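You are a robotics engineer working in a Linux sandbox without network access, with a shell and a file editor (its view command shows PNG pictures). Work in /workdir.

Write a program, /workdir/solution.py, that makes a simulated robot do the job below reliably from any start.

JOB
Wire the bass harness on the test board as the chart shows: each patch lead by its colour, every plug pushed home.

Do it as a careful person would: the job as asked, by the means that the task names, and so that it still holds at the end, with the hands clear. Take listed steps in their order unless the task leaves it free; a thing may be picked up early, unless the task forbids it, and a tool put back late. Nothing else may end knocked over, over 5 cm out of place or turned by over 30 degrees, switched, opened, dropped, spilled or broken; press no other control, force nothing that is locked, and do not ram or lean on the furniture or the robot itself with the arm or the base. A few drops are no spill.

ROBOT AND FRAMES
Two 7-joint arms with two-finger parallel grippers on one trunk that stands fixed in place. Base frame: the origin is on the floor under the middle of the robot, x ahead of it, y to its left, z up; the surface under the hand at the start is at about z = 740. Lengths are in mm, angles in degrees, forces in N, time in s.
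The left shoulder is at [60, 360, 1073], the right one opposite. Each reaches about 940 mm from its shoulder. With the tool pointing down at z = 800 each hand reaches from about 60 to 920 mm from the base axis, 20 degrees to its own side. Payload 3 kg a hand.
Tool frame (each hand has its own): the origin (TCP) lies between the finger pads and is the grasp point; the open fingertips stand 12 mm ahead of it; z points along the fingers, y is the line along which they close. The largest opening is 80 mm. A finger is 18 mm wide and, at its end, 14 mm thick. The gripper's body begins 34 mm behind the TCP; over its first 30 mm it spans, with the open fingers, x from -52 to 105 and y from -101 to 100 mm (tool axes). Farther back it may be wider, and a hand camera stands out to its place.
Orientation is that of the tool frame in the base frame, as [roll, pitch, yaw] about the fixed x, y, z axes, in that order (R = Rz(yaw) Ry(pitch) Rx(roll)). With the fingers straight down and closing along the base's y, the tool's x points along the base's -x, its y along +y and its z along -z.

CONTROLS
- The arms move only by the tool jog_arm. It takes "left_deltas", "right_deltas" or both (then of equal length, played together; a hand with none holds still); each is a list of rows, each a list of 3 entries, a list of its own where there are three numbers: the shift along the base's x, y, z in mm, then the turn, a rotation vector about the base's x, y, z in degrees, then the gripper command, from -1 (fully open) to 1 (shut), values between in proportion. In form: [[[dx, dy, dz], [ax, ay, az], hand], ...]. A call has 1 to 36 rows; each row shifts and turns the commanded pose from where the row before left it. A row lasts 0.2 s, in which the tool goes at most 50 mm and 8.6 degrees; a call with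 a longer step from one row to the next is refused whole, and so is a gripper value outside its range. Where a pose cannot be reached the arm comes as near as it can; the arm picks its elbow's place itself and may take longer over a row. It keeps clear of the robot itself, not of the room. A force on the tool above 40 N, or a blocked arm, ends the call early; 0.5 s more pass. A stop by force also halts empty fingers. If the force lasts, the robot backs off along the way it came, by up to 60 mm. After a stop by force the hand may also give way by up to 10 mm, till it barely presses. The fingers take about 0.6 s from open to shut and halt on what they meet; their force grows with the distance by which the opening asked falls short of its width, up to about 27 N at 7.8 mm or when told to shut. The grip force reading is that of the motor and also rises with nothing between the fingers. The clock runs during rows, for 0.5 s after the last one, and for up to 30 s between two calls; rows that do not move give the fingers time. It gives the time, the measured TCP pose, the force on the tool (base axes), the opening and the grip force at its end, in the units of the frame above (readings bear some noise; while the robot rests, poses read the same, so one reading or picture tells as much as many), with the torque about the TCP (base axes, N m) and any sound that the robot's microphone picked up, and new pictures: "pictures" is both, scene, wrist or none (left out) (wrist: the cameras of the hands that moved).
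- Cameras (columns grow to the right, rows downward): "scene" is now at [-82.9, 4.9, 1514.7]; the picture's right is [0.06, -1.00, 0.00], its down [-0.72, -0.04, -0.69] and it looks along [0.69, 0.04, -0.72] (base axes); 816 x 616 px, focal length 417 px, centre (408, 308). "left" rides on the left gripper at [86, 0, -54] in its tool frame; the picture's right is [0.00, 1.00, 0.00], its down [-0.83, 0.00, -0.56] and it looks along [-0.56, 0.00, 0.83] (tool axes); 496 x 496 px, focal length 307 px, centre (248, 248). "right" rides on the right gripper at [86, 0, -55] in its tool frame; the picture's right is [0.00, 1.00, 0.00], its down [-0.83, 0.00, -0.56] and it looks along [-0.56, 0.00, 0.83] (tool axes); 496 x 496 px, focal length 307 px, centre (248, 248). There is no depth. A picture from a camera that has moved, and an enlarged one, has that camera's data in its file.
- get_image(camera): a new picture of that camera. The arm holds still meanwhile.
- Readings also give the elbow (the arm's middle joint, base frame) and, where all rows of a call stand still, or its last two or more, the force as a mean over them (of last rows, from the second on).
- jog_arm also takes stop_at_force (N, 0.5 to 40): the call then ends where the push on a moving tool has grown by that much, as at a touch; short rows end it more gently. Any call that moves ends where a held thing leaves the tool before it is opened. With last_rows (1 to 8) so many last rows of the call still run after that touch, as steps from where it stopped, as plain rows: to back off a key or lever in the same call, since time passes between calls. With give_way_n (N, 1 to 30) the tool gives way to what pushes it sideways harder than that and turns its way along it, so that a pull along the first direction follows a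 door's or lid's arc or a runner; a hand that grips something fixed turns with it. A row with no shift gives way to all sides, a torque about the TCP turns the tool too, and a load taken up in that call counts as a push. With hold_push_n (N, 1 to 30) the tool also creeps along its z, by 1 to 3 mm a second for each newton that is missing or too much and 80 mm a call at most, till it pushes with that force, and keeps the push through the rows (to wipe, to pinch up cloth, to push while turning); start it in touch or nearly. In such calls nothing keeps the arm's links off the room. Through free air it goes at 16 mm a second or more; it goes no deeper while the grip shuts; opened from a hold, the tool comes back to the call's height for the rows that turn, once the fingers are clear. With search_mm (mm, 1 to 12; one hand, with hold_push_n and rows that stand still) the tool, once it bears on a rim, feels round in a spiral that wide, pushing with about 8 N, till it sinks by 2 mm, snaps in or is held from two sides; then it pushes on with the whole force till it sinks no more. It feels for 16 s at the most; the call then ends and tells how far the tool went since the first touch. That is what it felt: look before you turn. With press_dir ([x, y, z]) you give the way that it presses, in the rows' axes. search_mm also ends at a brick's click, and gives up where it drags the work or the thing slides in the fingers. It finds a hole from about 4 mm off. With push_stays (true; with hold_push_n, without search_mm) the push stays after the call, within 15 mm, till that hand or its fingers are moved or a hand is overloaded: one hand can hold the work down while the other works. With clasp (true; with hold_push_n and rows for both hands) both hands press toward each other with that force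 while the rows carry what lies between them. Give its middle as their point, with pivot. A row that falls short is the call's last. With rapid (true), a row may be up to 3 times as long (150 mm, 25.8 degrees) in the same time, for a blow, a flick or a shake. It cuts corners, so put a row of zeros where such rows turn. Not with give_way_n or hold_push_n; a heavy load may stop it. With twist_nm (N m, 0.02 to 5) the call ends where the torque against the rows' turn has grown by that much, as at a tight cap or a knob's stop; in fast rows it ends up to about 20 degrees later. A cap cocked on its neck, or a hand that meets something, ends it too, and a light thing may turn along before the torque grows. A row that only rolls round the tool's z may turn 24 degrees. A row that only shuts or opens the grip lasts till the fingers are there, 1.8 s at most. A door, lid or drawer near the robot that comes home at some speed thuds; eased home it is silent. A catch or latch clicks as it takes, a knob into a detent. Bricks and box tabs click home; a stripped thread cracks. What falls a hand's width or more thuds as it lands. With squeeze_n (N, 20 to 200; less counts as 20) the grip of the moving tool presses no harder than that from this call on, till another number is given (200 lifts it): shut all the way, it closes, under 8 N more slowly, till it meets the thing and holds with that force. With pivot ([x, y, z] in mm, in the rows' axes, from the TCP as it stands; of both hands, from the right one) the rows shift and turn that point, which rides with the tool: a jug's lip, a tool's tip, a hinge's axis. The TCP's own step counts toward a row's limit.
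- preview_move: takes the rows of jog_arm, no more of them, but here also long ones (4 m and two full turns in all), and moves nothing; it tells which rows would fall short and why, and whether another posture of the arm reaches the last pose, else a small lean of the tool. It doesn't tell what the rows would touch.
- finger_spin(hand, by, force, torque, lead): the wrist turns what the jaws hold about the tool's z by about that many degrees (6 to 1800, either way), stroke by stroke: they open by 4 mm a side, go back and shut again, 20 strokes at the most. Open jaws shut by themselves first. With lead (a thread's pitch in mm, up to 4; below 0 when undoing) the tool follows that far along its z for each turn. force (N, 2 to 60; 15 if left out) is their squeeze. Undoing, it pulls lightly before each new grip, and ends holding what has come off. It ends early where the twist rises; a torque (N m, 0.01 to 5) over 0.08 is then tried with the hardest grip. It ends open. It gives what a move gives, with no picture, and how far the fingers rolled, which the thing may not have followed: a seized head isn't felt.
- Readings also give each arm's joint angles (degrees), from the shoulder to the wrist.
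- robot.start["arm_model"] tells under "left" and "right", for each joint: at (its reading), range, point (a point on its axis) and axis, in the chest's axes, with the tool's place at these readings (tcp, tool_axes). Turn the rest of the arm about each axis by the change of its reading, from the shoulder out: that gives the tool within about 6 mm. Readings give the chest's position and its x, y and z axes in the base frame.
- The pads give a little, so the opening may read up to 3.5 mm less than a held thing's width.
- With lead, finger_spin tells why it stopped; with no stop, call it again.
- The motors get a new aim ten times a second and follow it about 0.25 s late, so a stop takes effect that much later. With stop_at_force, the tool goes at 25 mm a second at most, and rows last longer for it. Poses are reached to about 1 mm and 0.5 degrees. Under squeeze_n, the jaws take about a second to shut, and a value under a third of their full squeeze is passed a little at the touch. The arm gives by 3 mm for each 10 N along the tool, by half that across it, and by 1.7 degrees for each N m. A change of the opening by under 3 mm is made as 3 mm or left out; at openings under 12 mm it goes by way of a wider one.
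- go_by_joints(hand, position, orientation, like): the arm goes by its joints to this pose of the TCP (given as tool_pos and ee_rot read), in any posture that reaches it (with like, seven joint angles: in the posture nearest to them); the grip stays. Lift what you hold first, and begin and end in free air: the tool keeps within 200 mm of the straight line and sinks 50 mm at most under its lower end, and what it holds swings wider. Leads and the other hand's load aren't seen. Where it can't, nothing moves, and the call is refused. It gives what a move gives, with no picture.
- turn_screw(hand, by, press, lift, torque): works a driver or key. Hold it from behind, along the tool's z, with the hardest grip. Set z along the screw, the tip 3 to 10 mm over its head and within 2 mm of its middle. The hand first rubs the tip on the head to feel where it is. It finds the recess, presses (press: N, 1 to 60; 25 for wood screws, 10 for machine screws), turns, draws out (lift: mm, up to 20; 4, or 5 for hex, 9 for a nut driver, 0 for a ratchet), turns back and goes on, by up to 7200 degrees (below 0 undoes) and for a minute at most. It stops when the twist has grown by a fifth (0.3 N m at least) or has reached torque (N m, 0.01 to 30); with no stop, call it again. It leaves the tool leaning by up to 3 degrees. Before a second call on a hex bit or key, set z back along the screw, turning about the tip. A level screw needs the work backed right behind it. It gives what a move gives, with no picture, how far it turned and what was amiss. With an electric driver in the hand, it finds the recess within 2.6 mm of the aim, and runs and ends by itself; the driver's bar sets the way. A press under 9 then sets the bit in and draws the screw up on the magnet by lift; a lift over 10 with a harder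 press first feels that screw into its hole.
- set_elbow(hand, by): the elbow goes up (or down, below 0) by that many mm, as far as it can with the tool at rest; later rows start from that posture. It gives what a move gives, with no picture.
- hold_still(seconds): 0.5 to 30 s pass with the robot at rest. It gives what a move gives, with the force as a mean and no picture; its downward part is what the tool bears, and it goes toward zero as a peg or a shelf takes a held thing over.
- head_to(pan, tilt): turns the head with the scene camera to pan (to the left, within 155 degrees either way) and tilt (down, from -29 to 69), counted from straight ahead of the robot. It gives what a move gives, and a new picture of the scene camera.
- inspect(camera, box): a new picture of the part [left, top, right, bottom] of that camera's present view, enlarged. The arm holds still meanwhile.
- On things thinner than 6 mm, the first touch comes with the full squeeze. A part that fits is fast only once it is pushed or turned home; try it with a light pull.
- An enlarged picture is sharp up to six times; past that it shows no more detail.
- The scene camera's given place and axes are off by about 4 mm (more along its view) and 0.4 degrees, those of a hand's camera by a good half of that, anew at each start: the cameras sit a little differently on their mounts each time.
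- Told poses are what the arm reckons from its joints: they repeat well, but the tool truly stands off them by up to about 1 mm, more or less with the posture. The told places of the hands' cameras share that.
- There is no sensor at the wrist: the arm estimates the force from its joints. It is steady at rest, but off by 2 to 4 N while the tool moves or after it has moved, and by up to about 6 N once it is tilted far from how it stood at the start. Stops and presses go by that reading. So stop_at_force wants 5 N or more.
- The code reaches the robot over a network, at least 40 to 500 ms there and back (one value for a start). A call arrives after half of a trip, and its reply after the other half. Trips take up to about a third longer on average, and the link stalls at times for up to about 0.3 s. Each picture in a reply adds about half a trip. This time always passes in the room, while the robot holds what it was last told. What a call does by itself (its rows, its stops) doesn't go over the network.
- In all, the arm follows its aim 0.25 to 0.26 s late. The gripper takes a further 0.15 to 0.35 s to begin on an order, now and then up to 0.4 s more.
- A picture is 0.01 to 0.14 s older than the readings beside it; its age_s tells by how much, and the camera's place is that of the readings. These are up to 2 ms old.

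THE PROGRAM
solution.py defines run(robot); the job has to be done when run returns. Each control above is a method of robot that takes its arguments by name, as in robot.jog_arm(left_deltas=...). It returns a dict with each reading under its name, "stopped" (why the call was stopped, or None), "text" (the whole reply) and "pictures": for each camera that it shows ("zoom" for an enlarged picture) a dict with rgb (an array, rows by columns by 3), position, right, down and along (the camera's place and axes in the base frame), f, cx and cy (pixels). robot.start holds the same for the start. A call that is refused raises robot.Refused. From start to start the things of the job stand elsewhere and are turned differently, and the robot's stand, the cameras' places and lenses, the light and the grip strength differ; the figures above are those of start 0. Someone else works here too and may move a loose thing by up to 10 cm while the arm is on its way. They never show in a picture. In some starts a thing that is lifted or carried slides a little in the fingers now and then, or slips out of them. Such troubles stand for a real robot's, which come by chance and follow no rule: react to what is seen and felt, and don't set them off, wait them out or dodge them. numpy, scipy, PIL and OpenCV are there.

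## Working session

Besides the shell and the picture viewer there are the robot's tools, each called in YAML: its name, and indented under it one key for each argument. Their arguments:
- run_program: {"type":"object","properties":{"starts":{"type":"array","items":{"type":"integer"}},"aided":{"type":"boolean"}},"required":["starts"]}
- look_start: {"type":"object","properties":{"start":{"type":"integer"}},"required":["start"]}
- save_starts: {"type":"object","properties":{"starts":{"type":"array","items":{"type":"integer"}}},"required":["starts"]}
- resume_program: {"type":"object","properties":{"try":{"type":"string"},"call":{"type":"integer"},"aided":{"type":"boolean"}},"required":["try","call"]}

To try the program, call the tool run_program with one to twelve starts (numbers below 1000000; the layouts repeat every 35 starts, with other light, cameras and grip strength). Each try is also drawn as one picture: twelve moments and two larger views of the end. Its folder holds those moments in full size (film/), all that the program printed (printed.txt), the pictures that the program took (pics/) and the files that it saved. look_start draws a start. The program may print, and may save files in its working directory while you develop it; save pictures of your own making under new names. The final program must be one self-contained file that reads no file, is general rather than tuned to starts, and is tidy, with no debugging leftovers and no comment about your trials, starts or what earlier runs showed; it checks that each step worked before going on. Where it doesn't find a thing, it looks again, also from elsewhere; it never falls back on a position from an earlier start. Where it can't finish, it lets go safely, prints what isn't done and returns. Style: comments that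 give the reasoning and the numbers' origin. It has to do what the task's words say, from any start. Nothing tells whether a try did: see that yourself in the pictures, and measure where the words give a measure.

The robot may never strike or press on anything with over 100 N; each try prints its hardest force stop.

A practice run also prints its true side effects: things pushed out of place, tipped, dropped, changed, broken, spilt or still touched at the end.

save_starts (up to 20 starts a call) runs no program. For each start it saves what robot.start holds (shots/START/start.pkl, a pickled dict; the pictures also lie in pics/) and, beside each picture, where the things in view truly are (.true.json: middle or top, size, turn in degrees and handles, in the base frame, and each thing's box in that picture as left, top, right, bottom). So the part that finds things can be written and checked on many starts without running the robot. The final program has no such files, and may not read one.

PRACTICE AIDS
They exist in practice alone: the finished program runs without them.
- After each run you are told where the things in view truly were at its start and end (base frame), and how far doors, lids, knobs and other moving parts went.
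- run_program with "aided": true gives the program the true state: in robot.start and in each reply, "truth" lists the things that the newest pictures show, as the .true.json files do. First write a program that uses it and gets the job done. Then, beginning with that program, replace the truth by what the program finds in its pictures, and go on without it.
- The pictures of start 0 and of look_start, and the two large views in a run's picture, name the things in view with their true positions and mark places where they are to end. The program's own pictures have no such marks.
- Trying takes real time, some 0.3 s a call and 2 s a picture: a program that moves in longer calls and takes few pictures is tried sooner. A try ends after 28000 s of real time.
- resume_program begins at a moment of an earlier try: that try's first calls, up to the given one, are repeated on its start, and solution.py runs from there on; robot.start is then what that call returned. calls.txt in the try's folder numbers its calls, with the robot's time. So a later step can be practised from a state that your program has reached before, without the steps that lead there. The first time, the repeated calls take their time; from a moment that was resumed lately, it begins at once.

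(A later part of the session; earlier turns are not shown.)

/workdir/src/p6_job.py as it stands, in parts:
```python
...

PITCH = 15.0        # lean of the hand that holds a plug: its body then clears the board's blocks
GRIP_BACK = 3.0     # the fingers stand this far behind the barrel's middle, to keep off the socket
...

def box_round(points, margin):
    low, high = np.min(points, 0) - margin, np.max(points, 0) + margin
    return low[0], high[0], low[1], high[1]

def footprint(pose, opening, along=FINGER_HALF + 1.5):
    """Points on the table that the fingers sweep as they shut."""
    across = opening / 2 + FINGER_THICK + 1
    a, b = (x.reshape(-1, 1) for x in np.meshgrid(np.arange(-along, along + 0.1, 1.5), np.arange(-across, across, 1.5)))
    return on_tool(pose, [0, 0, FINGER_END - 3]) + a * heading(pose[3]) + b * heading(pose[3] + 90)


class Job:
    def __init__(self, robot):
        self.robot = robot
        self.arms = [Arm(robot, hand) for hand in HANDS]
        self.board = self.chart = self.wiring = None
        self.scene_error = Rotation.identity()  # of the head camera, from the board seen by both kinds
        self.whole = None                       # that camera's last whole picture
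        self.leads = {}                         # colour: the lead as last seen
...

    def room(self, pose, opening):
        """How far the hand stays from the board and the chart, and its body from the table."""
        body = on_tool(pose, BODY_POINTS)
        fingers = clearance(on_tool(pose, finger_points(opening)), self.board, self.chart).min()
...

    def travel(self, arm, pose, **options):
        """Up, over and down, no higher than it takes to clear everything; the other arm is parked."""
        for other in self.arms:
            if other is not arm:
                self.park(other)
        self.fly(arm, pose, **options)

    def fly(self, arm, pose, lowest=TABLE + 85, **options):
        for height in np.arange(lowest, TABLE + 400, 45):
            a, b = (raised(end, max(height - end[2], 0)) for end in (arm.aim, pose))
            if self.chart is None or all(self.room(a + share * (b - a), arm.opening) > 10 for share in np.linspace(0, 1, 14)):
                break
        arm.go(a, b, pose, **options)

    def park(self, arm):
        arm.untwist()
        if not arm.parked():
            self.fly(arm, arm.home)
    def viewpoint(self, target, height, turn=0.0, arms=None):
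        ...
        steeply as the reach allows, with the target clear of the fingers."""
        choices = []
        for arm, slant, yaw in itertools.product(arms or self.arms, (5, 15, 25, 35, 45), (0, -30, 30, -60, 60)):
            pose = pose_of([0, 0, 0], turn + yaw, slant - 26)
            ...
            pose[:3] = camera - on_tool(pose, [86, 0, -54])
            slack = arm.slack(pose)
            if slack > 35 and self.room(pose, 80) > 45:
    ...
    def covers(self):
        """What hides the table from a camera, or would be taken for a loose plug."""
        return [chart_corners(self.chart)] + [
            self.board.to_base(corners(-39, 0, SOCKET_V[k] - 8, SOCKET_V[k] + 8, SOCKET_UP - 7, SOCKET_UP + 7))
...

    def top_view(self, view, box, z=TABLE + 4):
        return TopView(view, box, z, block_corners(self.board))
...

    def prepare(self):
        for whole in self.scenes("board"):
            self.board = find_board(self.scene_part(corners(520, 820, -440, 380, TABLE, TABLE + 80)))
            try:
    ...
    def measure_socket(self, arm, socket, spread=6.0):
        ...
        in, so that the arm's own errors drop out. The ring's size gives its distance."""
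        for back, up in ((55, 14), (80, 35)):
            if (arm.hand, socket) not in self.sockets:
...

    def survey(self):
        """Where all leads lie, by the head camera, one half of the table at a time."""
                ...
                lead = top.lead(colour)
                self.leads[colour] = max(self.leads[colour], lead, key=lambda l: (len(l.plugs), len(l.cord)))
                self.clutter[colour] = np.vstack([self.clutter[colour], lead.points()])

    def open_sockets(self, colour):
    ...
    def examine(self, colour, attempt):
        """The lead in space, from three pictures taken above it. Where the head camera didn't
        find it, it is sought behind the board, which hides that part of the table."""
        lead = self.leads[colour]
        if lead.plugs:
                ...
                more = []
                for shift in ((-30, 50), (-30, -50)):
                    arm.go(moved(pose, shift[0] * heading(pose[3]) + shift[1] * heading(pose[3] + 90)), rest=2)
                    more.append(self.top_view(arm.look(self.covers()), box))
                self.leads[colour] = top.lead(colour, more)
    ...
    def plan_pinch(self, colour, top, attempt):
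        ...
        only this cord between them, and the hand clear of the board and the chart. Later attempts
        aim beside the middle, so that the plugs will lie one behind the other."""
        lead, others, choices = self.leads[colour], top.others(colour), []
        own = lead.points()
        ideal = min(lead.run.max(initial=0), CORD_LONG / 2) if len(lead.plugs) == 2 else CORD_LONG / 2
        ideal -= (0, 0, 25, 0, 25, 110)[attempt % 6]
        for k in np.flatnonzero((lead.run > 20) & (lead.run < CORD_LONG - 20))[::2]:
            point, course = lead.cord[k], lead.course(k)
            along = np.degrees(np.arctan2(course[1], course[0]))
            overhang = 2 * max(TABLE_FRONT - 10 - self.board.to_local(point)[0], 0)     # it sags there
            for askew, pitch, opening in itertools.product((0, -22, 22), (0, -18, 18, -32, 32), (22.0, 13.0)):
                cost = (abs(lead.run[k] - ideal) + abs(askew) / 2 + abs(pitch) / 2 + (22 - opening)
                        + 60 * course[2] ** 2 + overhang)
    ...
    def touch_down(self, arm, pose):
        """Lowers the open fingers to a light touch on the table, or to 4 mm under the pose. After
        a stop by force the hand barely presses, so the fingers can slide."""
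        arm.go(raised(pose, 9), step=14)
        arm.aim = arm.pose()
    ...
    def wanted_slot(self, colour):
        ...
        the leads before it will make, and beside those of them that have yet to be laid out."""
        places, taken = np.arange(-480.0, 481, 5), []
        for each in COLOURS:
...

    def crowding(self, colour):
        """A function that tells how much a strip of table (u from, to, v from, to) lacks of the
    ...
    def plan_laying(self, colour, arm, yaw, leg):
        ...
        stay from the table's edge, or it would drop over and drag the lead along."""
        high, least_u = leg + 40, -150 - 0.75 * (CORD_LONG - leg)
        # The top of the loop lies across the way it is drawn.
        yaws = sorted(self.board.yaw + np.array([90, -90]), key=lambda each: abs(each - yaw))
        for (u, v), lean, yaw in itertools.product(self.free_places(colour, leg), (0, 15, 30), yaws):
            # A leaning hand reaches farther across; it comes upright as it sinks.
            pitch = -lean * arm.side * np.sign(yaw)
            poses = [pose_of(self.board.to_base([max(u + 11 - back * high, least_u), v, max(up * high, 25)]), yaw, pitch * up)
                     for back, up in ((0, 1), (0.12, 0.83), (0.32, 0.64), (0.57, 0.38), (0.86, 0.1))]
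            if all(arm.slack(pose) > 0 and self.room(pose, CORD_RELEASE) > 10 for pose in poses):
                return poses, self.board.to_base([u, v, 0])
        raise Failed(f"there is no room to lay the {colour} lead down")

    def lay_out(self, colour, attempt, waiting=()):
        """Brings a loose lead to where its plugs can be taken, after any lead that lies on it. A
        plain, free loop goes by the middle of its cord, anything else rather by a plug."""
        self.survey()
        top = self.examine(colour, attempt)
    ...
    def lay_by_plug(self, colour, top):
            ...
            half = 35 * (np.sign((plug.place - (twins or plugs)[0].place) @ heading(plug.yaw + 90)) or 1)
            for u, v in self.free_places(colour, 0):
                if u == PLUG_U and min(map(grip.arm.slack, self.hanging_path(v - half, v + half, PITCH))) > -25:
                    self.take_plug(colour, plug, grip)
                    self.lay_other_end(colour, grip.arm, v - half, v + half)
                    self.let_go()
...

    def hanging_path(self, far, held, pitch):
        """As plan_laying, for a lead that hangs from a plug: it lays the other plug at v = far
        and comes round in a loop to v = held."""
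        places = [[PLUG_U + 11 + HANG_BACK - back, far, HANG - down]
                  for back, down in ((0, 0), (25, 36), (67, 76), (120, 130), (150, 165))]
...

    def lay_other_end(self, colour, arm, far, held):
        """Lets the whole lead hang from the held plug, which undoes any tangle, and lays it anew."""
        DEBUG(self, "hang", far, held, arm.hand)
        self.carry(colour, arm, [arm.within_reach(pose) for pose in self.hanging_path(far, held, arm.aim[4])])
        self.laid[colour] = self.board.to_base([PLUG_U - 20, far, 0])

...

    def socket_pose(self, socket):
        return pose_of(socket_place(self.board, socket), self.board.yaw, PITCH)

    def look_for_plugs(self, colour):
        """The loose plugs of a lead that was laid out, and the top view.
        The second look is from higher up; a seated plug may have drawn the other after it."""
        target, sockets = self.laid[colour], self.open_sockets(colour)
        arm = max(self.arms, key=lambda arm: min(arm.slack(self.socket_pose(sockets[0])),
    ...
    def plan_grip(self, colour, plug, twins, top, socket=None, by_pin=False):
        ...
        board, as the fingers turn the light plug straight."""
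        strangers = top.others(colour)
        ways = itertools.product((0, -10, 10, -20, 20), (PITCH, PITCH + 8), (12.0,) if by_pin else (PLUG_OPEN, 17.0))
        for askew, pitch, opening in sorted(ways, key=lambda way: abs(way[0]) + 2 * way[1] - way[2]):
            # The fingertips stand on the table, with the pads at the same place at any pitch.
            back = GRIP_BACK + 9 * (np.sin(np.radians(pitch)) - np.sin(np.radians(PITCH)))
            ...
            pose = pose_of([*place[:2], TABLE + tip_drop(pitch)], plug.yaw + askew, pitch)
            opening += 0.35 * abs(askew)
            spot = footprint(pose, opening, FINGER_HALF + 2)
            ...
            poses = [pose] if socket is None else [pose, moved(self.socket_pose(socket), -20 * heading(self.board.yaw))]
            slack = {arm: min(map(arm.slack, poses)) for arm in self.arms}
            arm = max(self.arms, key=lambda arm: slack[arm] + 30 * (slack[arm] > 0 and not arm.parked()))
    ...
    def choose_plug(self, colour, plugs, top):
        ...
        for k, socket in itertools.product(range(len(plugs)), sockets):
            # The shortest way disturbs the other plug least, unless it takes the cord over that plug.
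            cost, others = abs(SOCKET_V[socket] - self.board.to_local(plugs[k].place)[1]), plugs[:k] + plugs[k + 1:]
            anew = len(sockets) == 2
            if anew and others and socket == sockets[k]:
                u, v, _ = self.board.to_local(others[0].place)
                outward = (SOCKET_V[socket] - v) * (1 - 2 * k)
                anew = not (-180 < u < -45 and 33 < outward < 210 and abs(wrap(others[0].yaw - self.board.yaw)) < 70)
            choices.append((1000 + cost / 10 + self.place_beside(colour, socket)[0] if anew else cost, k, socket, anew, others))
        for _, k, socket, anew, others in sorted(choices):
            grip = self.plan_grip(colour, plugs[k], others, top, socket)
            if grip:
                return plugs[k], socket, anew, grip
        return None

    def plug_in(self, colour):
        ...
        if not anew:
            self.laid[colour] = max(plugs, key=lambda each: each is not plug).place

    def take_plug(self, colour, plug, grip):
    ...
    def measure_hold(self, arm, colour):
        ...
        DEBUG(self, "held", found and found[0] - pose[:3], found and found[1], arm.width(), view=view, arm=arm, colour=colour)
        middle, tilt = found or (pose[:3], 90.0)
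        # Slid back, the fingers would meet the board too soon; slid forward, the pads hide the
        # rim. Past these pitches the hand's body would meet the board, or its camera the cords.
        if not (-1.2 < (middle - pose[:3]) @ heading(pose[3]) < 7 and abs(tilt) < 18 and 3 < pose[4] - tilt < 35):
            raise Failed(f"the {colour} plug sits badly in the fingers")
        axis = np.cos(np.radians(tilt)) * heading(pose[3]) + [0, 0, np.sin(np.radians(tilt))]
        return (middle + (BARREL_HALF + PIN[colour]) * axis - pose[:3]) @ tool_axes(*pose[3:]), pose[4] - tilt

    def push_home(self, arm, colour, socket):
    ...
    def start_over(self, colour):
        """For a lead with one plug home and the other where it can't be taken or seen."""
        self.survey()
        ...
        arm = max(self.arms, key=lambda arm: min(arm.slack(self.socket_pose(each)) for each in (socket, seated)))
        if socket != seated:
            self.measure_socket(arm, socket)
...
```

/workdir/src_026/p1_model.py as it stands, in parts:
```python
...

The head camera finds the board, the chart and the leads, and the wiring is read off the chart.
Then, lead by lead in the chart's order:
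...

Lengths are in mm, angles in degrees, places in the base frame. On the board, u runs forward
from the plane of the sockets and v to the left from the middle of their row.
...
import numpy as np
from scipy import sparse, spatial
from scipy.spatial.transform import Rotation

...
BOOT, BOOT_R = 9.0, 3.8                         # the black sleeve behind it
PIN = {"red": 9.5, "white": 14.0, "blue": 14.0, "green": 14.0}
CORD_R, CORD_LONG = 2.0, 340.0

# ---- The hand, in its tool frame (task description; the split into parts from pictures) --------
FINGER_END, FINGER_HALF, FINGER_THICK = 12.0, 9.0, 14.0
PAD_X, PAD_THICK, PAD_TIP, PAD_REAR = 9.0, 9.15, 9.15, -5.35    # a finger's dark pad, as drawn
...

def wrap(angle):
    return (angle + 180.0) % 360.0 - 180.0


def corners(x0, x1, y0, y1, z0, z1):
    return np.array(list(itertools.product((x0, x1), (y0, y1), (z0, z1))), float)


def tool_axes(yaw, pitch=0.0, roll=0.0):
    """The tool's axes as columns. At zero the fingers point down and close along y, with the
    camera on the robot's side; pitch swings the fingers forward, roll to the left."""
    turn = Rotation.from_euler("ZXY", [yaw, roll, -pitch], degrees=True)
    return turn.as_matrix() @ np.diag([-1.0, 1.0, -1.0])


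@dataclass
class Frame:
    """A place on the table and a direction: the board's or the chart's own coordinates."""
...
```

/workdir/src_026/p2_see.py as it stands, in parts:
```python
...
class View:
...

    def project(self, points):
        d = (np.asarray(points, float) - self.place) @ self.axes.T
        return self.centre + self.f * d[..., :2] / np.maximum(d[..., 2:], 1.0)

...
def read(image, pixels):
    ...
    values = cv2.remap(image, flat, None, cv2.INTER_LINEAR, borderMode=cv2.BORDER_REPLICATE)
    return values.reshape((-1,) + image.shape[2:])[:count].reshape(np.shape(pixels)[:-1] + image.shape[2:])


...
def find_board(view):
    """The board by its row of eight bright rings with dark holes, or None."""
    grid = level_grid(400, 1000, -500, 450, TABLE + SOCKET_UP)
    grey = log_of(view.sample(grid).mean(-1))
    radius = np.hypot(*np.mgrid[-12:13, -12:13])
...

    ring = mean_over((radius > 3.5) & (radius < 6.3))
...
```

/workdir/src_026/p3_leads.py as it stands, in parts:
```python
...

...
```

```bash
cd /workdir; python3 - <<'E'
import sys; sys.path.insert(0,'tools')
from ed import sub,between
# ---------------------------------------------------------------- p1
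f='p1_model.py'
between(f,'The head camera finds','Lengths are in mm','''The head camera finds the board, the chart and the leads. The hand cameras measure the board
closely, and the wiring is read off the chart. Then, lead by lead in the chart's order:
  1. The lead is lifted till it hangs free, after any lead that lies on it, and is laid down before
     its sockets while the hand draws back, so that its plugs point at the board. A plain loop is
     taken by the middle of its cord, a twisted or cramped one by a plug.
  2. Each plug is taken by its barrel, measured in the fingers, set before its socket (measured by
     the same hand camera) and pushed in till it snaps.
  3. If the second plug has swung to where it can't be taken, the first is drawn out again and the
     lead is laid anew.
A step that doesn't work is undone, and the lead is looked at afresh. At the end every socket is
looked at once more, and whatever isn't home is done again.

''')
sub(f,"""PIN = {"red": 9.5, "white": 14.0, "blue": 14.0, "green": 14.0}
CORD_R, CORD_LONG = 2.0, 340.0
""","""PIN = {"red": 9.5, "white": 14.0, "blue": 14.0, "green": 14.0}  # length of the bare pin before it
CORD_R, CORD_LONG = 2.0, 340.0                  # the cord, from boot to boot
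""")
sub(f,"""FINGER_END, FINGER_HALF""","""CAMERA = (86.0, 0.0, -54.0)
FINGER_END, FINGER_HALF""")
sub(f,"""def wrap(angle):
    return""","""def wrap(angle):
    \"\"\"The same angle between -180 and 180.\"\"\"
    return""")
sub(f,"""def corners(x0, x1, y0, y1, z0, z1):
    return np.array(list(itertools.product((x0, x1), (y0, y1), (z0, z1))), float)
""",'''def corners(x0, x1, y0, y1, z0, z1):
    """The eight corners of a box."""
    return np.array(list(itertools.product((x0, x1), (y0, y1), (z0, z1))), float)


def lattice(x0, x1, y0, y1, z0, z1, step):
    """Points that fill a box, no more than `step` apart."""
    axes = [np.linspace(a, b, int((b - a) // step) + 2) for a, b in ((x0, x1), (y0, y1), (z0, z1))]
    return np.stack(np.meshgrid(*axes), -1).reshape(-1, 3)
''')
sub(f,'''@dataclass
class Frame:''','''def pose_of(place, yaw=0.0, pitch=0.0, roll=0.0):
    """Poses are six numbers: the TCP's place, then the angles that tool_axes takes."""
    return np.array([*place, yaw, pitch, roll], float)


def moved(pose, shift):
    return pose + np.r_[shift, 0, 0, 0]


def raised(pose, by):
    return moved(pose, [0, 0, by])


def on_tool(pose, points):
    """Base coordinates of points given in the tool frame."""
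    return pose[:3] + np.asarray(points, float) @ tool_axes(*pose[3:]).T


@dataclass
class Frame:''')
# ---------------------------------------------------------------- p2
f='p2_see.py'
sub(f,"""    return values.reshape((-1,) + image.shape[2:])[:count].reshape(np.shape(pixels)[:-1] + image.shape[2:])
""","""    channels = image.shape[2:]
    return values.reshape((-1,) + channels)[:count].reshape(np.shape(pixels)[:-1] + channels)
""")
sub(f,'''    def project(self, points):
''','''    def project(self, points):
        """The (column, row) at which points of space appear.""" 
'''.replace('""" \n','"""\n'))
sub(f,"""    grid = level_grid(400, 1000, -500, 450, TABLE + SOCKET_UP)
""","""    grid = level_grid(400, 1000, -500, 450, TABLE + SOCKET_UP)      # as far as the hands reach
""")
sub(f,"""    ring = mean_over((radius > 3.5)""","""    # The radii follow from RING_R and the hole's 2 mm, less a millimetre of blur each way.
    ring = mean_over((radius > 3.5)""")
sub(f,"""        guess, _ = search(board.x + np.arange(60""","""        # It stands somewhere behind the board, and roughly faces the robot.
        guess, _ = search(board.x + np.arange(60""")
# ---------------------------------------------------------------- p3
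f='p3_leads.py'
between(f,'    plugs: list = field','    def course','''    """What is seen of a lead. The way along the cord is counted from the nearer of its plugs."""
    plugs: list = field(default_factory=list)
    cord: np.ndarray = field(default_factory=lambda: np.zeros((0, 3)))      # points of its middle line
    run: np.ndarray = field(default_factory=lambda: np.zeros(0))            # the way to each of them
    gaps: np.ndarray = field(default_factory=lambda: np.zeros((0, 3)))      # x, y, way of covered points

''')
sub(f,"""    def at(self, ahead):
""","""    def at(self, ahead):
        \"\"\"Points of its axis, so far ahead of the barrel's middle.\"\"\"
""")
sub(f,"""        return len(self.plugs) == 2 and all(len(leg) and np.linalg.norm(np.ptp(leg, axis=0)) > 22 for leg in legs)
""","""        apart = all(len(leg) and np.linalg.norm(np.ptp(leg, axis=0)) > 22 for leg in legs)
        return len(self.plugs) == 2 and apart
""")
sub(f,"""        nearby = cv2.medianBlur(np.clip(np.where(self.valid, pale, 0) * 100 + 160, 0, 255).astype(np.uint8), 41)
        self.maps["white"] = self.narrow(pale, (nearby.astype(np.float32) - 160) / 100) / 0.4
""","""        as_bytes = np.clip(np.where(self.valid, pale, 0) * 100 + 160, 0, 255).astype(np.uint8)
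        nearby = (cv2.medianBlur(as_bytes, 41).astype(np.float32) - 160) / 100
        self.maps["white"] = self.narrow(pale, nearby) / 0.4
""")
between(f,"        plugs = []\n        for plug in sorted(found","    def best_plug",'''        plugs, axis = [], np.array([-9.0, 0, 9])
        for plug in sorted(found, key=lambda plug: -plug.score):
            apart = all(spatial.distance.cdist(plug.at(axis), other.at(axis)).min() > 8 for other in plugs)
            # A barrel and its boot score up to 1.15; a bare stretch of cord stays well under 0.8.
            if plug.score > 0.8 and apart and self.holds(plug.at(np.array([-21.0, 0, 12]))):
                plugs.append(plug)
        return plugs[:most]

''')
sub(f,"""    def best_plug(self, image, level, place, shifts, yaws):
""","""    def best_plug(self, image, level, place, shifts, yaws):
        \"\"\"The best fit near a place, for a plug that stands at `level` in this map. The spots
        that are tried follow from the sizes of the barrel, the boot and the pin.\"\"\"
""")
between(f,"        barrel = np.arange(-12, 13, 3.0)","        k = np.unravel_index(score.argmax()",'''        barrel = np.arange(-12, 13, 3.0)
        table = np.maximum(patch(self.light, (16, 19, 22), (-9, 9)).mean(-1),
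                           patch(self.light, (-16, -19, -22), (-9, 9)).mean(-1))
        boot = np.clip(table - patch(self.light, (-17, -18.5, -20), (-1, 1)).mean(-1), 0, 0.8) / 0.8
        score = (0.7 * filled(barrel, (-4, -2, 0, 2, 4))    # the barrel itself
                 - 0.5 * filled(barrel, (-8.5, 8.5))        # no colour beside it
                 - 0.2 * filled((17, 19), (-3, 0, 3))       # nor at the pin
                 + 0.3 * boot + 0.15 * filled((-27, -30, -33), (0,)))   # the boot, and then the cord
''')
sub(f,"""            points = points[np.linalg.norm((points[:, None] - plug.at(np.arange(-12.0, 27, 2)))[..., :2], axis=-1).min(1) > 9]
""","""            points = points[spatial.distance.cdist(points, plug.at(np.arange(-12.0, 27, 2))).min(1) > 9]
""")
sub(f,"""            plug.aloft = boot[2] > TABLE + 20
""","""            plug.aloft = boot[2] > TABLE + 20   # these heights are good to some 6 mm
""")
sub(f,"""            if jump > 4.5:
                gaps += [[*each[:2], run[point]] for each in np.linspace(cord[point], cord[before], int(jump))[1:-1]]
""","""            if jump > 4.5:                      # a point is missing
                between = np.linspace(cord[point], cord[before], int(jump))[1:-1]
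                gaps += [[*each[:2], run[point]] for each in between]
""")
between(f,"        sight = points - self.view.place\n","        cost = 0.001 * heights",'''        camera = self.view.place
        sight = points - camera
        tries = camera + sight[:, None] * ((TABLE + heights - camera[2]) / sight[:, 2:])[..., None]
        own = np.maximum(self.value(self.maps[colour], points), 0.2)[:, None]
        shown = [np.minimum(top.value(top.maps[colour], tries) / own, 1.2) for top in more]
        match = np.mean([np.where(top.view.sees(tries), each, 0.4) for top, each in zip(more, shown)], 0)
''')
sub(f,"""    cost = sparse.csr_matrix((step + 0.3 * np.maximum(step - 4, 0) ** 2 + 1e-3, (a, b)), (len(points),) * 2)
    paid, before, _ = sparse.csgraph.dijkstra(cost, False, range(ends), True, min_only=True)
""","""    cost = step + 0.3 * np.maximum(step - 4, 0) ** 2 + 1e-3
    paid, before, _ = csgraph.dijkstra(csr_matrix((cost, (a, b)), shape=(len(points),) * 2), directed=False,
                                       indices=range(ends), return_predecessors=True, min_only=True)
""")
sub('p1_model.py',"from scipy import sparse, spatial\n","from scipy import spatial\nfrom scipy.sparse import csgraph, csr_matrix\n")
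# ---------------------------------------------------------------- p4
f='p4_close.py'
sub(f,"""    shifts, radii = np.arange(-spread, spread + 0.1, 0.8), RING_R * (1 + np.linspace(-1, 1, 9) * spread / 110)
    tries = np.array(list(itertools.product(shifts, shifts, radii)))
    rim, outside, metal, hole = (log_of(around(tries, *at)) for at in ((1, -0.8), (1, 0.8), (0.65, 0), (0, 0.8)))
""","""    radii = RING_R * (1 + np.linspace(-1, 1, 9) * spread / 110)
    shifts = np.arange(-spread, spread + 0.1, 0.8)
    tries = np.array(list(itertools.product(shifts, shifts, radii)))
    rim, outside, metal, hole = (log_of(around(tries, share, more))
                                 for share, more in ((1, -0.8), (1, 0.8), (0.65, 0), (0, 0.8)))
""")
sub(f,"""        return view.sample(plug.at(shifts[:, None] + steps - BARREL_HALF) + [0, 0, BOOT_R - 0.5], image).mean(1)
""","""        points = plug.at(shifts[:, None] + steps - BARREL_HALF) + [0, 0, BOOT_R - 0.5]
        return view.sample(points, image).mean(1)
""")
sub(f,"""    along, radius, turn, inside = (np.concatenate([np.broadcast_to(arc[k], arc[2].shape) for arc in arcs])[:, None]
                                   for k in range(4))
""","""    along, radius, turn, inside = np.hstack([np.broadcast_arrays(*arc) for arc in arcs])[..., None]
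""")
sub(f,"""        return start + tries[..., 1:] @ ways[:tries.shape[-1] - 1], np.cos(tilt) * forward + np.sin(tilt) * up
""","""        rear = start + tries[..., 1:] @ ways[:tries.shape[-1] - 1]
        return rear, np.cos(tilt) * forward + np.sin(tilt) * up
""")
sub(f,'''"""The rear face's middle and the plug's axis, from steps across and along the sight."""''','''"""The rear face's middle and the plug's axis, from its tilt and steps along `ways`."""''')
sub(f,"""    best, rating = climb(lambda tries, scale: score(tries, max(0.4 * scale, 0.15)), np.r_[rough, 0], [1.0, 0.3, 1.5, 0.3])
""","""    best, rating = climb(lambda tries, scale: score(tries, max(0.4 * scale, 0.15)),
                         np.r_[rough, 0], [1.0, 0.3, 1.5, 0.3])
""")
sub(f,"""    face = lattice(PAD_X, PAD_X, width / 2 + 2, width / 2 + PAD_THICK - 2, PAD_REAR + 1.5, PAD_TIP - 1.5, 1)
""","""    # The pads' sides toward the camera, less a margin for the error of its place.
    face = lattice(PAD_X, PAD_X, width / 2 + 2, width / 2 + PAD_THICK - 2, PAD_REAR + 1.5, PAD_TIP - 1.5, 1)
""")
# ---------------------------------------------------------------- p5
f='p5_arm.py'
between(f,'def pose_of(','def tip_drop','')
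between(f,'def lattice(','BODY_POINTS','')
sub(f,"""def finger_points(opening):
""","""def finger_points(opening):
    \"\"\"Points along the edges of both fingers, in the tool frame.\"\"\"
""")
between(f,'    def force(self):','    def parked','')
sub(f,"""        return pose_of(self.reply[self.hand + "_tool_pos"], self.aim[3] + wrap(yaw - self.aim[3]), -pitch, roll)
""","""        yaw = self.aim[3] + wrap(yaw - self.aim[3])     # counted on past half a turn, like the aim
        return pose_of(self.reply[self.hand + "_tool_pos"], yaw, -pitch, roll)
""")
sub(f,"""    def jog(self, rows, **options):
""","""    def jog(self, rows, **options):
        \"\"\"Plays rows; returns why they were stopped, or None.\"\"\"
""")
between(f,'    def untwist(self):','    def settle','''    def untwist(self):
        """Brings the arm home in its starting posture, if the shoulder has swung round. Where
        that is refused, it goes home like any other arm."""
        joints = self.reply[self.hand + "_joint angles"]
        if max(abs(joints[0]), abs(joints[2])) < 110:
            return
        self.move(self.within_reach(raised(self.aim, max(self.home[2] + 50 - self.aim[2], 0))))
        orientation = Rotation.from_matrix(tool_axes(*self.home[3:])).as_euler("xyz", degrees=True)
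        try:
            self.reply = self.robot.go_by_joints(
                hand=self.hand, position=self.home[:3].tolist(), orientation=orientation.tolist(),
                like=list(self.robot.start[self.hand + "_joint angles"]))
        except self.robot.Refused:
            return
        DEBUG(None, "untwist", joints, self.reply[self.hand + "_joint angles"])
        self.aim = self.home
        self.aim = self.pose()

''')
sub(f,"""    def grip(self, opening):
""","""    def grip(self, opening):
        \"\"\"Five rows give the fingers their 0.6 s, and the delay before they begin.\"\"\"
""")
sub(f,"""        fingers = [np.vstack([finger_corners(width + more, side) + [0, 0, 1.5] for more in (-3, 5)]) for side in (-1, 1)]
""","""        fingers = [np.vstack([finger_corners(width + more, side) + [0, 0, 1.5] for more in (-3, 5)])
                   for side in (-1, 1)]
""")
between(f,'    def zoom(self, points','def zoom_box','''    def zoom(self, points):
        """An enlarged picture that holds these points. The camera's data come from the task
        description, which is close enough to choose the part."""
        pose = self.pose()
        right, down, along = [[0, 1, 0], [-0.83, 0, -0.56], [-0.56, 0, 0.83]] @ tool_axes(*pose[3:]).T
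        whole = View(dict(rgb=np.zeros((496, 496, 3)), position=on_tool(pose, CAMERA),
                          right=right, down=down, along=along, f=307, cx=248, cy=248))
        reply = self.robot.inspect(camera=self.hand, box=zoom_box(whole, points))
        return self.view(reply["pictures"]["zoom"])


''')
open('src/debug.py','a').write('Arm.force=lambda s:np.array(s.reply.get(s.hand+"_mean force",s.reply[s.hand+"_force"]),float)\n')
E
tools/build.sh /tmp/f.py final; python3 tools/lint.py /tmp/f.py; awk 'length($0)>110{print NR": "$0}' /tmp/f.py
```

```text
unused globals []
unused defs ['__init__', '__init__', '__init__', '__init__']
unused attrs set()
unknown attrs set()
902:     a, b = (x.reshape(-1, 1) for x in np.meshgrid(np.arange(-along, along + 0.1, 1.5), np.arange(-across, across, 1.5)))
938:             if self.chart is None or all(self.room(a + share * (b - a), arm.opening) > 10 for share in np.linspace(0, 1, 14)):
951:         for arm, slant, yaw in itertools.product(arms or self.arms, (5, 15, 25, 35, 45), (0, -30, 30, -60, 60)):
965:             self.board.to_base(corners(-39, 0, SOCKET_V[k] - 8, SOCKET_V[k] + 8, SOCKET_UP - 7, SOCKET_UP + 7))
1044:                 self.travel(arm, pose_of(guess - back * heading(self.board.yaw) + [0, 0, up], self.board.yaw, PITCH), rest=2)
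1094:                     arm.go(moved(pose, shift[0] * heading(pose[3]) + shift[1] * heading(pose[3] + 90)), rest=2)
1103:         others = {other: top.lead(other) for other in COLOURS if other != colour and len(self.open_sockets(other)) == 2}
1139:             cost += 40 * (spatial.cKDTree(footprint(pose, opening, FINGER_HALF)).query(foreign)[0].min(initial=9) < 1.2)
1206:         places = [(u, v) for u, v in itertools.product((PLUG_U, PLUG_U + 25, 0.0, 60.0), np.arange(-480.0, 481, 5))
1222:             poses = [pose_of(self.board.to_base([max(u + 11 - back * high, least_u), v, max(up * high, 25)]), yaw, pitch * up)
1279:                 if u == PLUG_U and min(map(grip.arm.slack, self.hanging_path(v - half, v + half, PITCH))) > -25:
1296:         front = arm.within_reach(pose_of(self.board.to_base([min(u, PLUG_U + 11), v, up[2] - TABLE]), *up[3:]))
1310:         return min((abs(side * apart - 80) / 2 + 9 * crowd(PLUG_U - 60, PLUG_U + 25, v + apart, v + apart), v + apart)
1318:         return [pose_of(self.board.to_base(place), self.board.yaw, pitch) for place in places + [[PLUG_U, held, 90]]]
1352:         ways = itertools.product((0, -10, 10, -20, 20), (PITCH, PITCH + 8), (12.0,) if by_pin else (PLUG_OPEN, 17.0))
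1361:             crowd = (top.value(strangers, spot) > 0.6).sum() + (top.value(top.maps[colour], beside) > 0.6).sum()
1363:             on_pin = any(spatial.cKDTree(spot).query(twin.at(BARREL_HALF + np.arange(PIN[colour])))[0].min() < 2
1366:             poses = [pose] if socket is None else [pose, moved(self.socket_pose(socket), -20 * heading(self.board.yaw))]
1380:             cost, others = abs(SOCKET_V[socket] - self.board.to_local(plugs[k].place)[1]), plugs[:k] + plugs[k + 1:]
1385:                 anew = not (-180 < u < -45 and 33 < outward < 210 and abs(wrap(others[0].yaw - self.board.yaw)) < 70)
1386:             choices.append((1000 + cost / 10 + self.place_beside(colour, socket)[0] if anew else cost, k, socket, anew, others))
1451:         if not (-1.2 < (middle - pose[:3]) @ heading(pose[3]) < 7 and abs(tilt) < 18 and 3 < pose[4] - tilt < 35):
1493:         arm.set_down_at = pose_of(self.board.to_base([PLUG_U, SOCKET_V[socket], tip_drop(PITCH)]), self.board.yaw, PITCH)
1507:         socket = min(self.wiring[colour], key=lambda each: self.place_beside(colour, each)[0] + 40 * (each != seated))
1508:         arm = max(self.arms, key=lambda arm: min(arm.slack(self.socket_pose(each)) for each in (socket, seated)))
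1572:                 doubt = any((arm.hand, socket) in self.sockets for arm in self.arms for socket in self.wiring[colour])
1594:     print(f"Not done, these leads aren't home: {', '.join(undone)}." if undone else "All eight plugs are home.")
```

```bash
cd /workdir; python3 - <<'E'
import sys; sys.path.insert(0,'tools')
from ed import sub,between
f='p6_job.py'
between(f,'PITCH = 15.0','@dataclass','''PITCH = 15.0                    # lean of the hand that holds a plug, so that its body clears the blocks
GRIP_BACK = 3.0                 # the fingers stand this far behind the barrel's middle, off the socket
PIN_GRIP = 27.0                 # from there to where they miss the barrel by 2 mm and take the pin
BARREL_WIDTHS = (9.0, 12.0)     # what the opening may read on the 11 mm barrel, as the pads give
PIN_WIDTHS = (0.7, 12.0)        # and on a pin, or on the barrel's very end
PLUG_OPEN = 23.0                # opening that fits between plugs 36 mm apart
CORD_RELEASE = 70.0             # opening that frees a laid cord
PLUG_U = -96.0                  # plugs are laid here: room for the hand, yet the loop on the table
SLOTS = np.arange(-480.0, 481, 5)       # the v at which they may be laid, well within the table
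HANG, HANG_BACK = 380.0, 58.0   # a lead that hangs from one plug ends this far under and behind the TCP


''')
sub(f,"""def box_round(points, margin):
""","""def box_round(points, margin):
    \"\"\"A level box (x from, to, y from, to) round these points.\"\"\"
""")
between(f,"    across = opening / 2 + FINGER_THICK + 1","class Job:",'''    across = opening / 2 + FINGER_THICK + 1
    a, b = np.meshgrid(np.arange(-along, along + 0.1, 1.5), np.arange(-across, across, 1.5))
    middle = on_tool(pose, [0, 0, FINGER_END - 3])
    return middle + np.outer(a, heading(pose[3])) + np.outer(b, heading(pose[3] + 90))


def distance(some, others):
    """The least distance between two sets of points."""
    return spatial.distance.cdist(some, others).min(initial=np.inf)


''')
sub(f,"""    def room(self, pose, opening):
""","""    def board_pose(self, u, v, height, pitch):
        \"\"\"A pose that faces the board squarely.\"\"\"
        return pose_of(self.board.to_base([u, v, height]), self.board.yaw, pitch)

    def room(self, pose, opening):
""")
sub(f,'''        """How far the hand stays from the board and the chart, and its body from the table."""
''','''        """How far the hand stays from the board and the chart, and its body from the table. The
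        fingers' hull is drawn generously, so they may come 3 mm nearer."""
''')
between(f,"    def travel(self, arm, pose","    def park(self",'''    def travel(self, arm, pose, **options):
        """Flies there once the other arm is parked, so that the two never meet."""
        for other in self.arms:
            if other is not arm:
                self.park(other)
        self.fly(arm, pose, **options)

    def fly(self, arm, pose, **options):
        """Up, over and down, no higher than it takes to clear everything. Till the chart is known,
        the hands only go before the board."""
        for height in TABLE + np.arange(85, 400, 45):
            a, b = (raised(end, max(height - end[2], 0)) for end in (arm.aim, pose))
            if self.chart is None or all(self.room(each, arm.opening) > 10 for each in np.linspace(a, b, 14)):
                break
        arm.go(a, b, pose, **options)

''')
between(f,"        choices = []\n        for arm, slant","            slack = arm.slack(pose)",'''        choices, slants, yaws = [], (5, 15, 25, 35, 45), (0, -30, 30, -60, 60)
        for arm, slant, yaw in itertools.product(arms or self.arms, slants, yaws):
            # The camera looks 34 degrees ahead of the fingers; the target is put 8 short of that.
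            pose = pose_of([0, 0, 0], turn + yaw, slant - 26)
            camera = [*target[:2], TABLE + height] - height * np.tan(np.radians(slant)) * heading(pose[3])
            pose[:3] = camera - on_tool(pose, CAMERA)
''')
between(f,"        return [chart_corners(self.chart)] + [","    def top_view",'''        plugs = [socket_place(self.board, k) + corners(-39, 0, -8, 8, -7, 7) @ self.board.axes()
                 for k in self.seated]
        return [chart_corners(self.chart)] + plugs

''')
sub(f,"""    def prepare(self):
""","""    def prepare(self):
        \"\"\"Finds the board, which is screwed down, and reads the chart.\"\"\"
""")
between(f,"        for back, up in ((55, 14)","    def survey",'''        if (arm.hand, socket) in self.sockets:
            return self.sockets[arm.hand, socket]
        guess, half = socket_place(self.board, socket), spread + RING_R + 1.5
        for back, up in ((55, 14), (80, 35)):
            arm.opening = 44.0                  # the ring then shows between the fingers
            self.travel(arm, self.board_pose(-back, SOCKET_V[socket], SOCKET_UP + up, PITCH), rest=2)
            view = arm.zoom(guess + corners(0, 0, -half, half, -half, half))
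            ring = find_ring(view, self.board, guess, spread)
            if ring is not None:
                self.sockets[arm.hand, socket] = ring
                return ring
        raise Failed(f"socket {socket + 1} doesn't show")

''')
sub(f,"""                self.leads[colour] = max(self.leads[colour], lead, key=lambda l: (len(l.plugs), len(l.cord)))
""","""                self.leads[colour] = max(self.leads[colour], lead,
                                         key=lambda each: (len(each.plugs), len(each.cord)))
""")
sub(f,"""                for shift in ((-30, 50), (-30, -50)):
                    arm.go(moved(pose, shift[0] * heading(pose[3]) + shift[1] * heading(pose[3] + 90)), rest=2)
""","""                for aside in (50, -50):         # 10 mm of height then shifts the cord by some 2 mm
                    arm.go(moved(pose, aside * heading(pose[3] + 90) - 30 * heading(pose[3])), rest=2)
""")
sub(f,"""        find it, it is sought behind the board, which hides that part of the table.\"\"\"
""","""        find it, it is sought first behind the board, which hides that part of the table, and then
        all round. Each attempt looks from another side.\"\"\"
""")
sub(f,"""        others = {other: top.lead(other) for other in COLOURS if other != colour and len(self.open_sockets(other)) == 2}
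""","""        others = {other: top.lead(other) for other in COLOURS
                  if other != colour and len(self.open_sockets(other)) == 2}
""")
sub(f,"""        aim beside the middle, so that the plugs will lie one behind the other.\"\"\"
""","""        aim beside the middle, so that the plugs will lie one behind the other. All costs are
        counted like millimetres off that aim.\"\"\"
""")
sub(f,"""        ideal -= (0, 0, 25, 0, 25, 110)[attempt % 6]
""","""        ideal -= (0, 0, 25, 0, 25, 110)[attempt % 6]
        ways = list(itertools.product((0, -22, 22), (0, -18, 18, -32, 32), (22.0, 13.0)))
""")
sub(f,"in itertools.product((0, -22, 22), (0, -18, 18, -32, 32), (22.0, 13.0)):\n                cost","in ways:\n                cost")
sub(f,"""            cost += 40 * (spatial.cKDTree(footprint(pose, opening, FINGER_HALF)).query(foreign)[0].min(initial=9) < 1.2)
""","""            cost += 40 * (distance(footprint(pose, opening, FINGER_HALF), foreign) < 1.2)
""")
sub(f,"""        a stop by force the hand barely presses, so the fingers can slide.\"\"\"
""","""        a stop by force the hand barely presses, so the fingers can slide. A stop takes 0.25 s,
        so the last stretch goes at 3.5 mm a second.\"\"\"
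""")
between(f,"        places, taken = np.arange(-480.0","    def crowding",'''        taken = []                              # middle and half width; a laid lead needs some 85 mm
        for each in COLOURS:
            ends = [SOCKET_V[socket] for socket in self.wiring[each]]
            cost = abs(SLOTS - np.mean(ends)) + sum(1e3 * (abs(SLOTS - v) < half) for v, half in taken)
            if each == colour:
                return SLOTS[cost.argmin()]
            taken.append((np.mean(ends), np.ptp(ends) / 2 + 85))
            if self.open_sockets(each):
                taken.append((SLOTS[cost.argmin()], 115))

''')
sub(f,"(PLUG_U, PLUG_U + 25, 0.0, 60.0), np.arange(-480.0, 481, 5))","(PLUG_U, PLUG_U + 25, 0.0, 60.0), SLOTS)")
between(f,"        high, least_u = leg + 40","            if all(arm.slack(pose) > 0 and",'''        high, least_u = leg + 40, -150 - 0.75 * (CORD_LONG - leg)
        # The hand's way, as shares of that height: nearly a straight slope, which keeps the cord taut.
        back, up = np.array([(0, 1), (0.12, 0.83), (0.32, 0.64), (0.57, 0.38), (0.86, 0.1)]).T
        # The top of the loop lies across the way it is drawn.
        yaws = sorted(self.board.yaw + np.array([90, -90]), key=lambda each: abs(each - yaw))
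        for (u, v), lean, yaw in itertools.product(self.free_places(colour, leg), (0, 15, 30), yaws):
            # A leaning hand reaches farther across; it comes upright as it sinks.
            way = zip(np.maximum(u + 11 - back * high, least_u), np.maximum(up * high, 25),
                      -lean * arm.side * np.sign(yaw) * up)
            poses = [pose_of(self.board.to_base([at, v, z]), yaw, pitch) for at, z, pitch in way]
''')
sub(f,"""        plain, free loop goes by the middle of its cord, anything else rather by a plug.\"\"\"
""","""        plain, free loop that upright fingers can pinch on the table goes by the middle of its cord,
        anything else rather by a plug. `waiting` names the leads under it that led here.\"\"\"
""")
between(f,"            for u, v in self.free_places(colour, 0):","                    self.take_plug(colour, plug, grip)",'''            for u, v in self.free_places(colour, 0):
                path = self.hanging_path(v - half, v + half, PITCH)
                if u == PLUG_U and min(map(grip.arm.slack, path)) > -25:    # so little does no harm
''')
sub(f,"""        front = arm.within_reach(pose_of(self.board.to_base([min(u, PLUG_U + 11), v, up[2] - TABLE]), *up[3:]))
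        arm.go(up, step=5, rest=0, stop_at_force=15)
        if arm.holds():
            arm.go(front, arm.within_reach(raised(path[0], 45)), step=28, rest=4)
""","""        front = pose_of(self.board.to_base([min(u, PLUG_U + 11), v, up[2] - TABLE]), *up[3:])
        arm.go(up, step=5, rest=0, stop_at_force=15)
        if arm.holds():
            arm.go(arm.within_reach(front), arm.within_reach(raised(path[0], 45)), step=28, rest=4)
""")
between(f,"        return min((abs(side * apart - 80)","    def hanging_path",'''        return min((abs(side * (at - v) - 80) / 2 + 9 * crowd(PLUG_U - 60, PLUG_U + 25, at, at), at)
                   for at in v + np.r_[-160:-59:5, 60:161:5])

''')
between(f,"        places = [[PLUG_U + 11 + HANG_BACK","    def lay_other_end",'''        drawn = [self.board_pose(PLUG_U + 11 + HANG_BACK - back, far, HANG - down, pitch)
                 for back, down in ((0, 0), (25, 36), (67, 76), (120, 130), (150, 165))]
        return drawn + [self.board_pose(PLUG_U, held, 90, pitch)]

''')
sub(f,"""        self.carry(colour, arm, [arm.within_reach(pose) for pose in self.hanging_path(far, held, arm.aim[4])])
""","""        path = self.hanging_path(far, held, arm.aim[4])
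        self.carry(colour, arm, [arm.within_reach(pose) for pose in path])
""")
sub(f,"""    def socket_pose(self, socket):
        return pose_of(socket_place(self.board, socket), self.board.yaw, PITCH)
""","""    def socket_pose(self, socket, back=0.0):
        return self.board_pose(-back, SOCKET_V[socket], SOCKET_UP, PITCH)
""")
between(f,'        """The loose plugs of a lead that was laid out',"        target, sockets = self.laid",'''        """The loose plugs of a lead that was laid out, and the top view. A second look is from
        higher up, and nearer to a seated plug, which may have drawn the other after it."""
''')
between(f,"        strangers = top.others(colour)","            # The fingertips stand on the table, with",'''        strangers, openings = top.others(colour), (12.0,) if by_pin else (PLUG_OPEN, 17.0)
        ways = itertools.product((0, -10, 10, -20, 20), (PITCH, PITCH + 8), openings)
        for askew, pitch, opening in sorted(ways, key=lambda way: abs(way[0]) + 2 * way[1] - way[2]):
''')
between(f,"            opening += 0.35 * abs(askew)","            slack = {arm:",'''            opening += 0.35 * abs(askew)        # the plug then lies aslant between the 18 mm pads
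            spot = footprint(pose, opening, FINGER_HALF + 2)
            beside = spot[abs((spot - plug.place) @ heading(plug.yaw + 90)) > BARREL_R + 4]
            crowd = (np.r_[top.value(strangers, spot), top.value(top.maps[colour], beside)] > 0.6).sum()
            # The bare pin of the other plug shows in no colour's map.
            on_pin = any(distance(spot, twin.at(BARREL_HALF + np.arange(PIN[colour]))) < 2 for twin in twins)
            room = min(self.room(raised(pose, up), opening) for up in (0, 35, 70))
            poses = [pose] if socket is None else [pose, self.socket_pose(socket, 20)]
''')
between(f,"            # The shortest way disturbs","        for _, k, socket, anew, others in sorted",'''            # The shortest way disturbs the other plug least, unless it takes the cord over that plug.
            cost = abs(SOCKET_V[socket] - self.board.to_local(plugs[k].place)[1])
            anew, others = len(sockets) == 2, plugs[:k] + plugs[k + 1:]
            if anew and others and socket == sockets[k]:
                # The other may stay if it points at the board, with a finger's room from this
                # socket, yet near enough for the cord not to drag it.
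                u, v, _ = self.board.to_local(others[0].place)
                outward, turned = (SOCKET_V[socket] - v) * (1 - 2 * k), wrap(others[0].yaw - self.board.yaw)
                anew = not (-180 < u < -45 and 33 < outward < 210 and abs(turned) < 70)
            if anew:
                cost = 1000 + cost / 10 + self.place_beside(colour, socket)[0]
            choices.append((cost, k, socket, anew, others))
''')
sub(f,"""            self.laid[colour] = max(plugs, key=lambda each: each is not plug).place
""","""            self.laid[colour] = next((each for each in plugs if each is not plug), plug).place
""")
sub(f,"""        middle, tilt = found or (pose[:3], 90.0)
        # Slid back, the fingers would meet the board too soon; slid forward, the pads hide the
        # rim. Past these pitches the hand's body would meet the board, or its camera the cords.
        if not (-1.2 < (middle - pose[:3]) @ heading(pose[3]) < 7 and abs(tilt) < 18 and 3 < pose[4] - tilt < 35):
""","""        if not found:
            raise Failed(f"the {colour} plug doesn't show between the fingers")
        middle, tilt = found
        # Slid back, the fingers would meet the board too soon; slid forward, the pads hide the
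        # rim. Past these pitches the hand's body would meet the board, or its camera the cords.
        ahead, pitch = (middle - pose[:3]) @ heading(pose[3]), pose[4] - tilt
        if not (-1.2 < ahead < 7 and abs(tilt) < 18 and 3 < pitch < 35):
""")
sub(f,"""        return (middle + (BARREL_HALF + PIN[colour]) * axis - pose[:3]) @ tool_axes(*pose[3:]), pose[4] - tilt
""","""        return (middle + (BARREL_HALF + PIN[colour]) * axis - pose[:3]) @ tool_axes(*pose[3:]), pitch
""")
sub(f,"pose_of(self.board.to_base([PLUG_U, SOCKET_V[socket], tip_drop(PITCH)]), self.board.yaw, PITCH)","self.board_pose(PLUG_U, SOCKET_V[socket], tip_drop(PITCH), PITCH)")
between(f,'        """For a lead with one plug home',"        if socket != seated:",'''        """For a lead with one plug home and the other where it can't be taken or seen. The drawn
        plug goes into the lead's other socket if that leaves clearly more room for its twin."""
        self.survey()
        seated = self.seated.intersection(self.wiring[colour]).pop()
        socket = min(self.wiring[colour], key=lambda k: self.place_beside(colour, k)[0] + 40 * (k != seated))
        arm = max(self.arms, key=lambda arm: min(arm.slack(self.socket_pose(k)) for k in (socket, seated)))
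''')
sub(f,"""                doubt = any((arm.hand, socket) in self.sockets for arm in self.arms for socket in self.wiring[colour])
                if troubles % 3 == 0:
""","""                # Once a hand has been at its sockets, only a look tells what is in them.
                doubt = any(socket in self.wiring[colour] for _, socket in self.sockets)
                if troubles % 3 == 0:           # the way it lies may be what is wrong
""")
sub(f,"""    print(f"Not done, these leads aren't home: {', '.join(undone)}." if undone else "All eight plugs are home.")
""","""    print(f"Not done, these leads aren't home: {', '.join(undone)}." if undone
          else "All eight plugs are home.")
""")
sub('p3_leads.py',"all(spatial.distance.cdist(plug.at(axis), other.at(axis)).min() > 8","all(distance(plug.at(axis), other.at(axis)) > 8")
s=open('src/p6_job.py').read();i=s.index('def distance(');j=s.index('class Job:');d=s[i:j]
open('src/p6_job.py','w').write(s[:i]+s[j:])
sub('p1_model.py','def tool_axes(',d+'def tool_axes(')
E
tools/build.sh /tmp/f.py final; python3 tools/lint.py /tmp/f.py; awk 'length($0)>110{print NR": "$0}' /tmp/f.py; diff src_026/p6_job.py src/p6_job.py | grep -c '^>'
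```

```text
unused globals []
unused defs ['__init__', '__init__', '__init__', '__init__']
unused attrs set()
unknown attrs set()
118
```

```bash
cd /workdir; cat > tools/t_same.py <<'E'
# compares src (S) with an older build (O) on stored pictures
exec(open('/workdir/tools/t_trace.py').read().split("if __name__")[0])
old=''.join(l for l in open(sys.argv[1]) if not l.lstrip().startswith('DEBUG('))
sp=importlib.util.spec_from_loader('o',None);O=importlib.util.module_from_spec(sp);sys.modules['o']=O;exec(old,O.__dict__)
start=pickle.load(open(sorted(glob.glob('shots/*/start.pkl'))[0],'rb'))
class R: 
    start=start
def flat(x):
    if x is None: return [-1e9]
    if hasattr(x,'hand'): return [x.side]
    if hasattr(x,'__dataclass_fields__'): return [v for k in x.__dataclass_fields__ for v in flat(getattr(x,k))]
    if isinstance(x,dict): return flat(list(x.values()))
    if isinstance(x,(list,tuple)): return [v for e in x for v in flat(e)]
    return list(np.ravel(np.asarray(x,float)))
def go(M,a):
    run,n,colour,fs=a
    board=M.Frame(*pickle.load(open(sorted(glob.glob(run+'/h*pkl'))[0],'rb'))['board'])
    j=M.Job(R);j.board=board;j.chart=M.Frame(board.x+140,board.y-60,2.);j.wiring=dict(red=[0,2],white=[1,3],blue=[4,6],green=[5,7]);j.seated={0,2} if colour!='red' else set()
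    vs=[M.View(load(f),j.covers()) for f in fs];v=vs[0];target=v.place+v.axes[2]*(744-v.place[2])/v.axes[2][2]
    tops=[j.top_view(x,M.box_round([target],250)) for x in vs];top=tops[0]
    L=j.leads[colour]=top.lead(colour,tops[1:]);j.clutter={c:top.lead(c).points() for c in M.COLOURS}
    o=dict(lead=L,loop=L.open_loop(),bur=j.burdens(colour,top),pinch=j.plan_pinch(colour,top,0),slot=j.wanted_slot(colour),free=j.free_places(colour,170)[:9],
      beside=[j.place_beside(colour,k) for k in j.wiring[colour]],hang=j.hanging_path(30,-40,15),view=j.viewpoint(target,330),
      grip=[j.plan_grip(colour,p,[q for q in L.plugs if q is not p],top,s,b) for p in L.plugs for s,b in((None,False),(None,True),(j.wiring[colour][0],False))],
      choose=j.choose_plug(colour,L.plugs,top))
    for leg in(170,200,300):
        for arm in j.arms:
            try:o['lay%d%s'%(leg,arm.hand)]=j.plan_laying(colour,arm,70,leg)
            except M.Failed: o['lay%d%s'%(leg,arm.hand)]=None
    h=pickle.load(open(sorted(glob.glob(run+'/h*held.pkl'))[n%7],'rb'));o['held']=M.find_held_plug(M.View(h),h['pose'],h['colour'])
    return o
def one(a):
    x,y=go(S,a),go(O,a)
    return a[:3],[k for k in x if len(flat(x[k]))!=len(flat(y[k])) or not np.allclose(flat(x[k]),flat(y[k]),atol=1e-6)]
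cs=[c for s in(159,149,148,166) for c in cases('runs/026_start%d'%s)]
with Pool(2) as p:
    r=p.map(one,cs);print(len(r),[x for x in r if x[1]])
E
time python3 tools/t_same.py runs/026_start166/solution.py
```

```text
19 []
real	0m57.949s
user	1m42.467s
sys	0m10.175s
```

```bash
cd /workdir; tools/build.sh; python3 -c "import solution"
```

```text
(no output)
```

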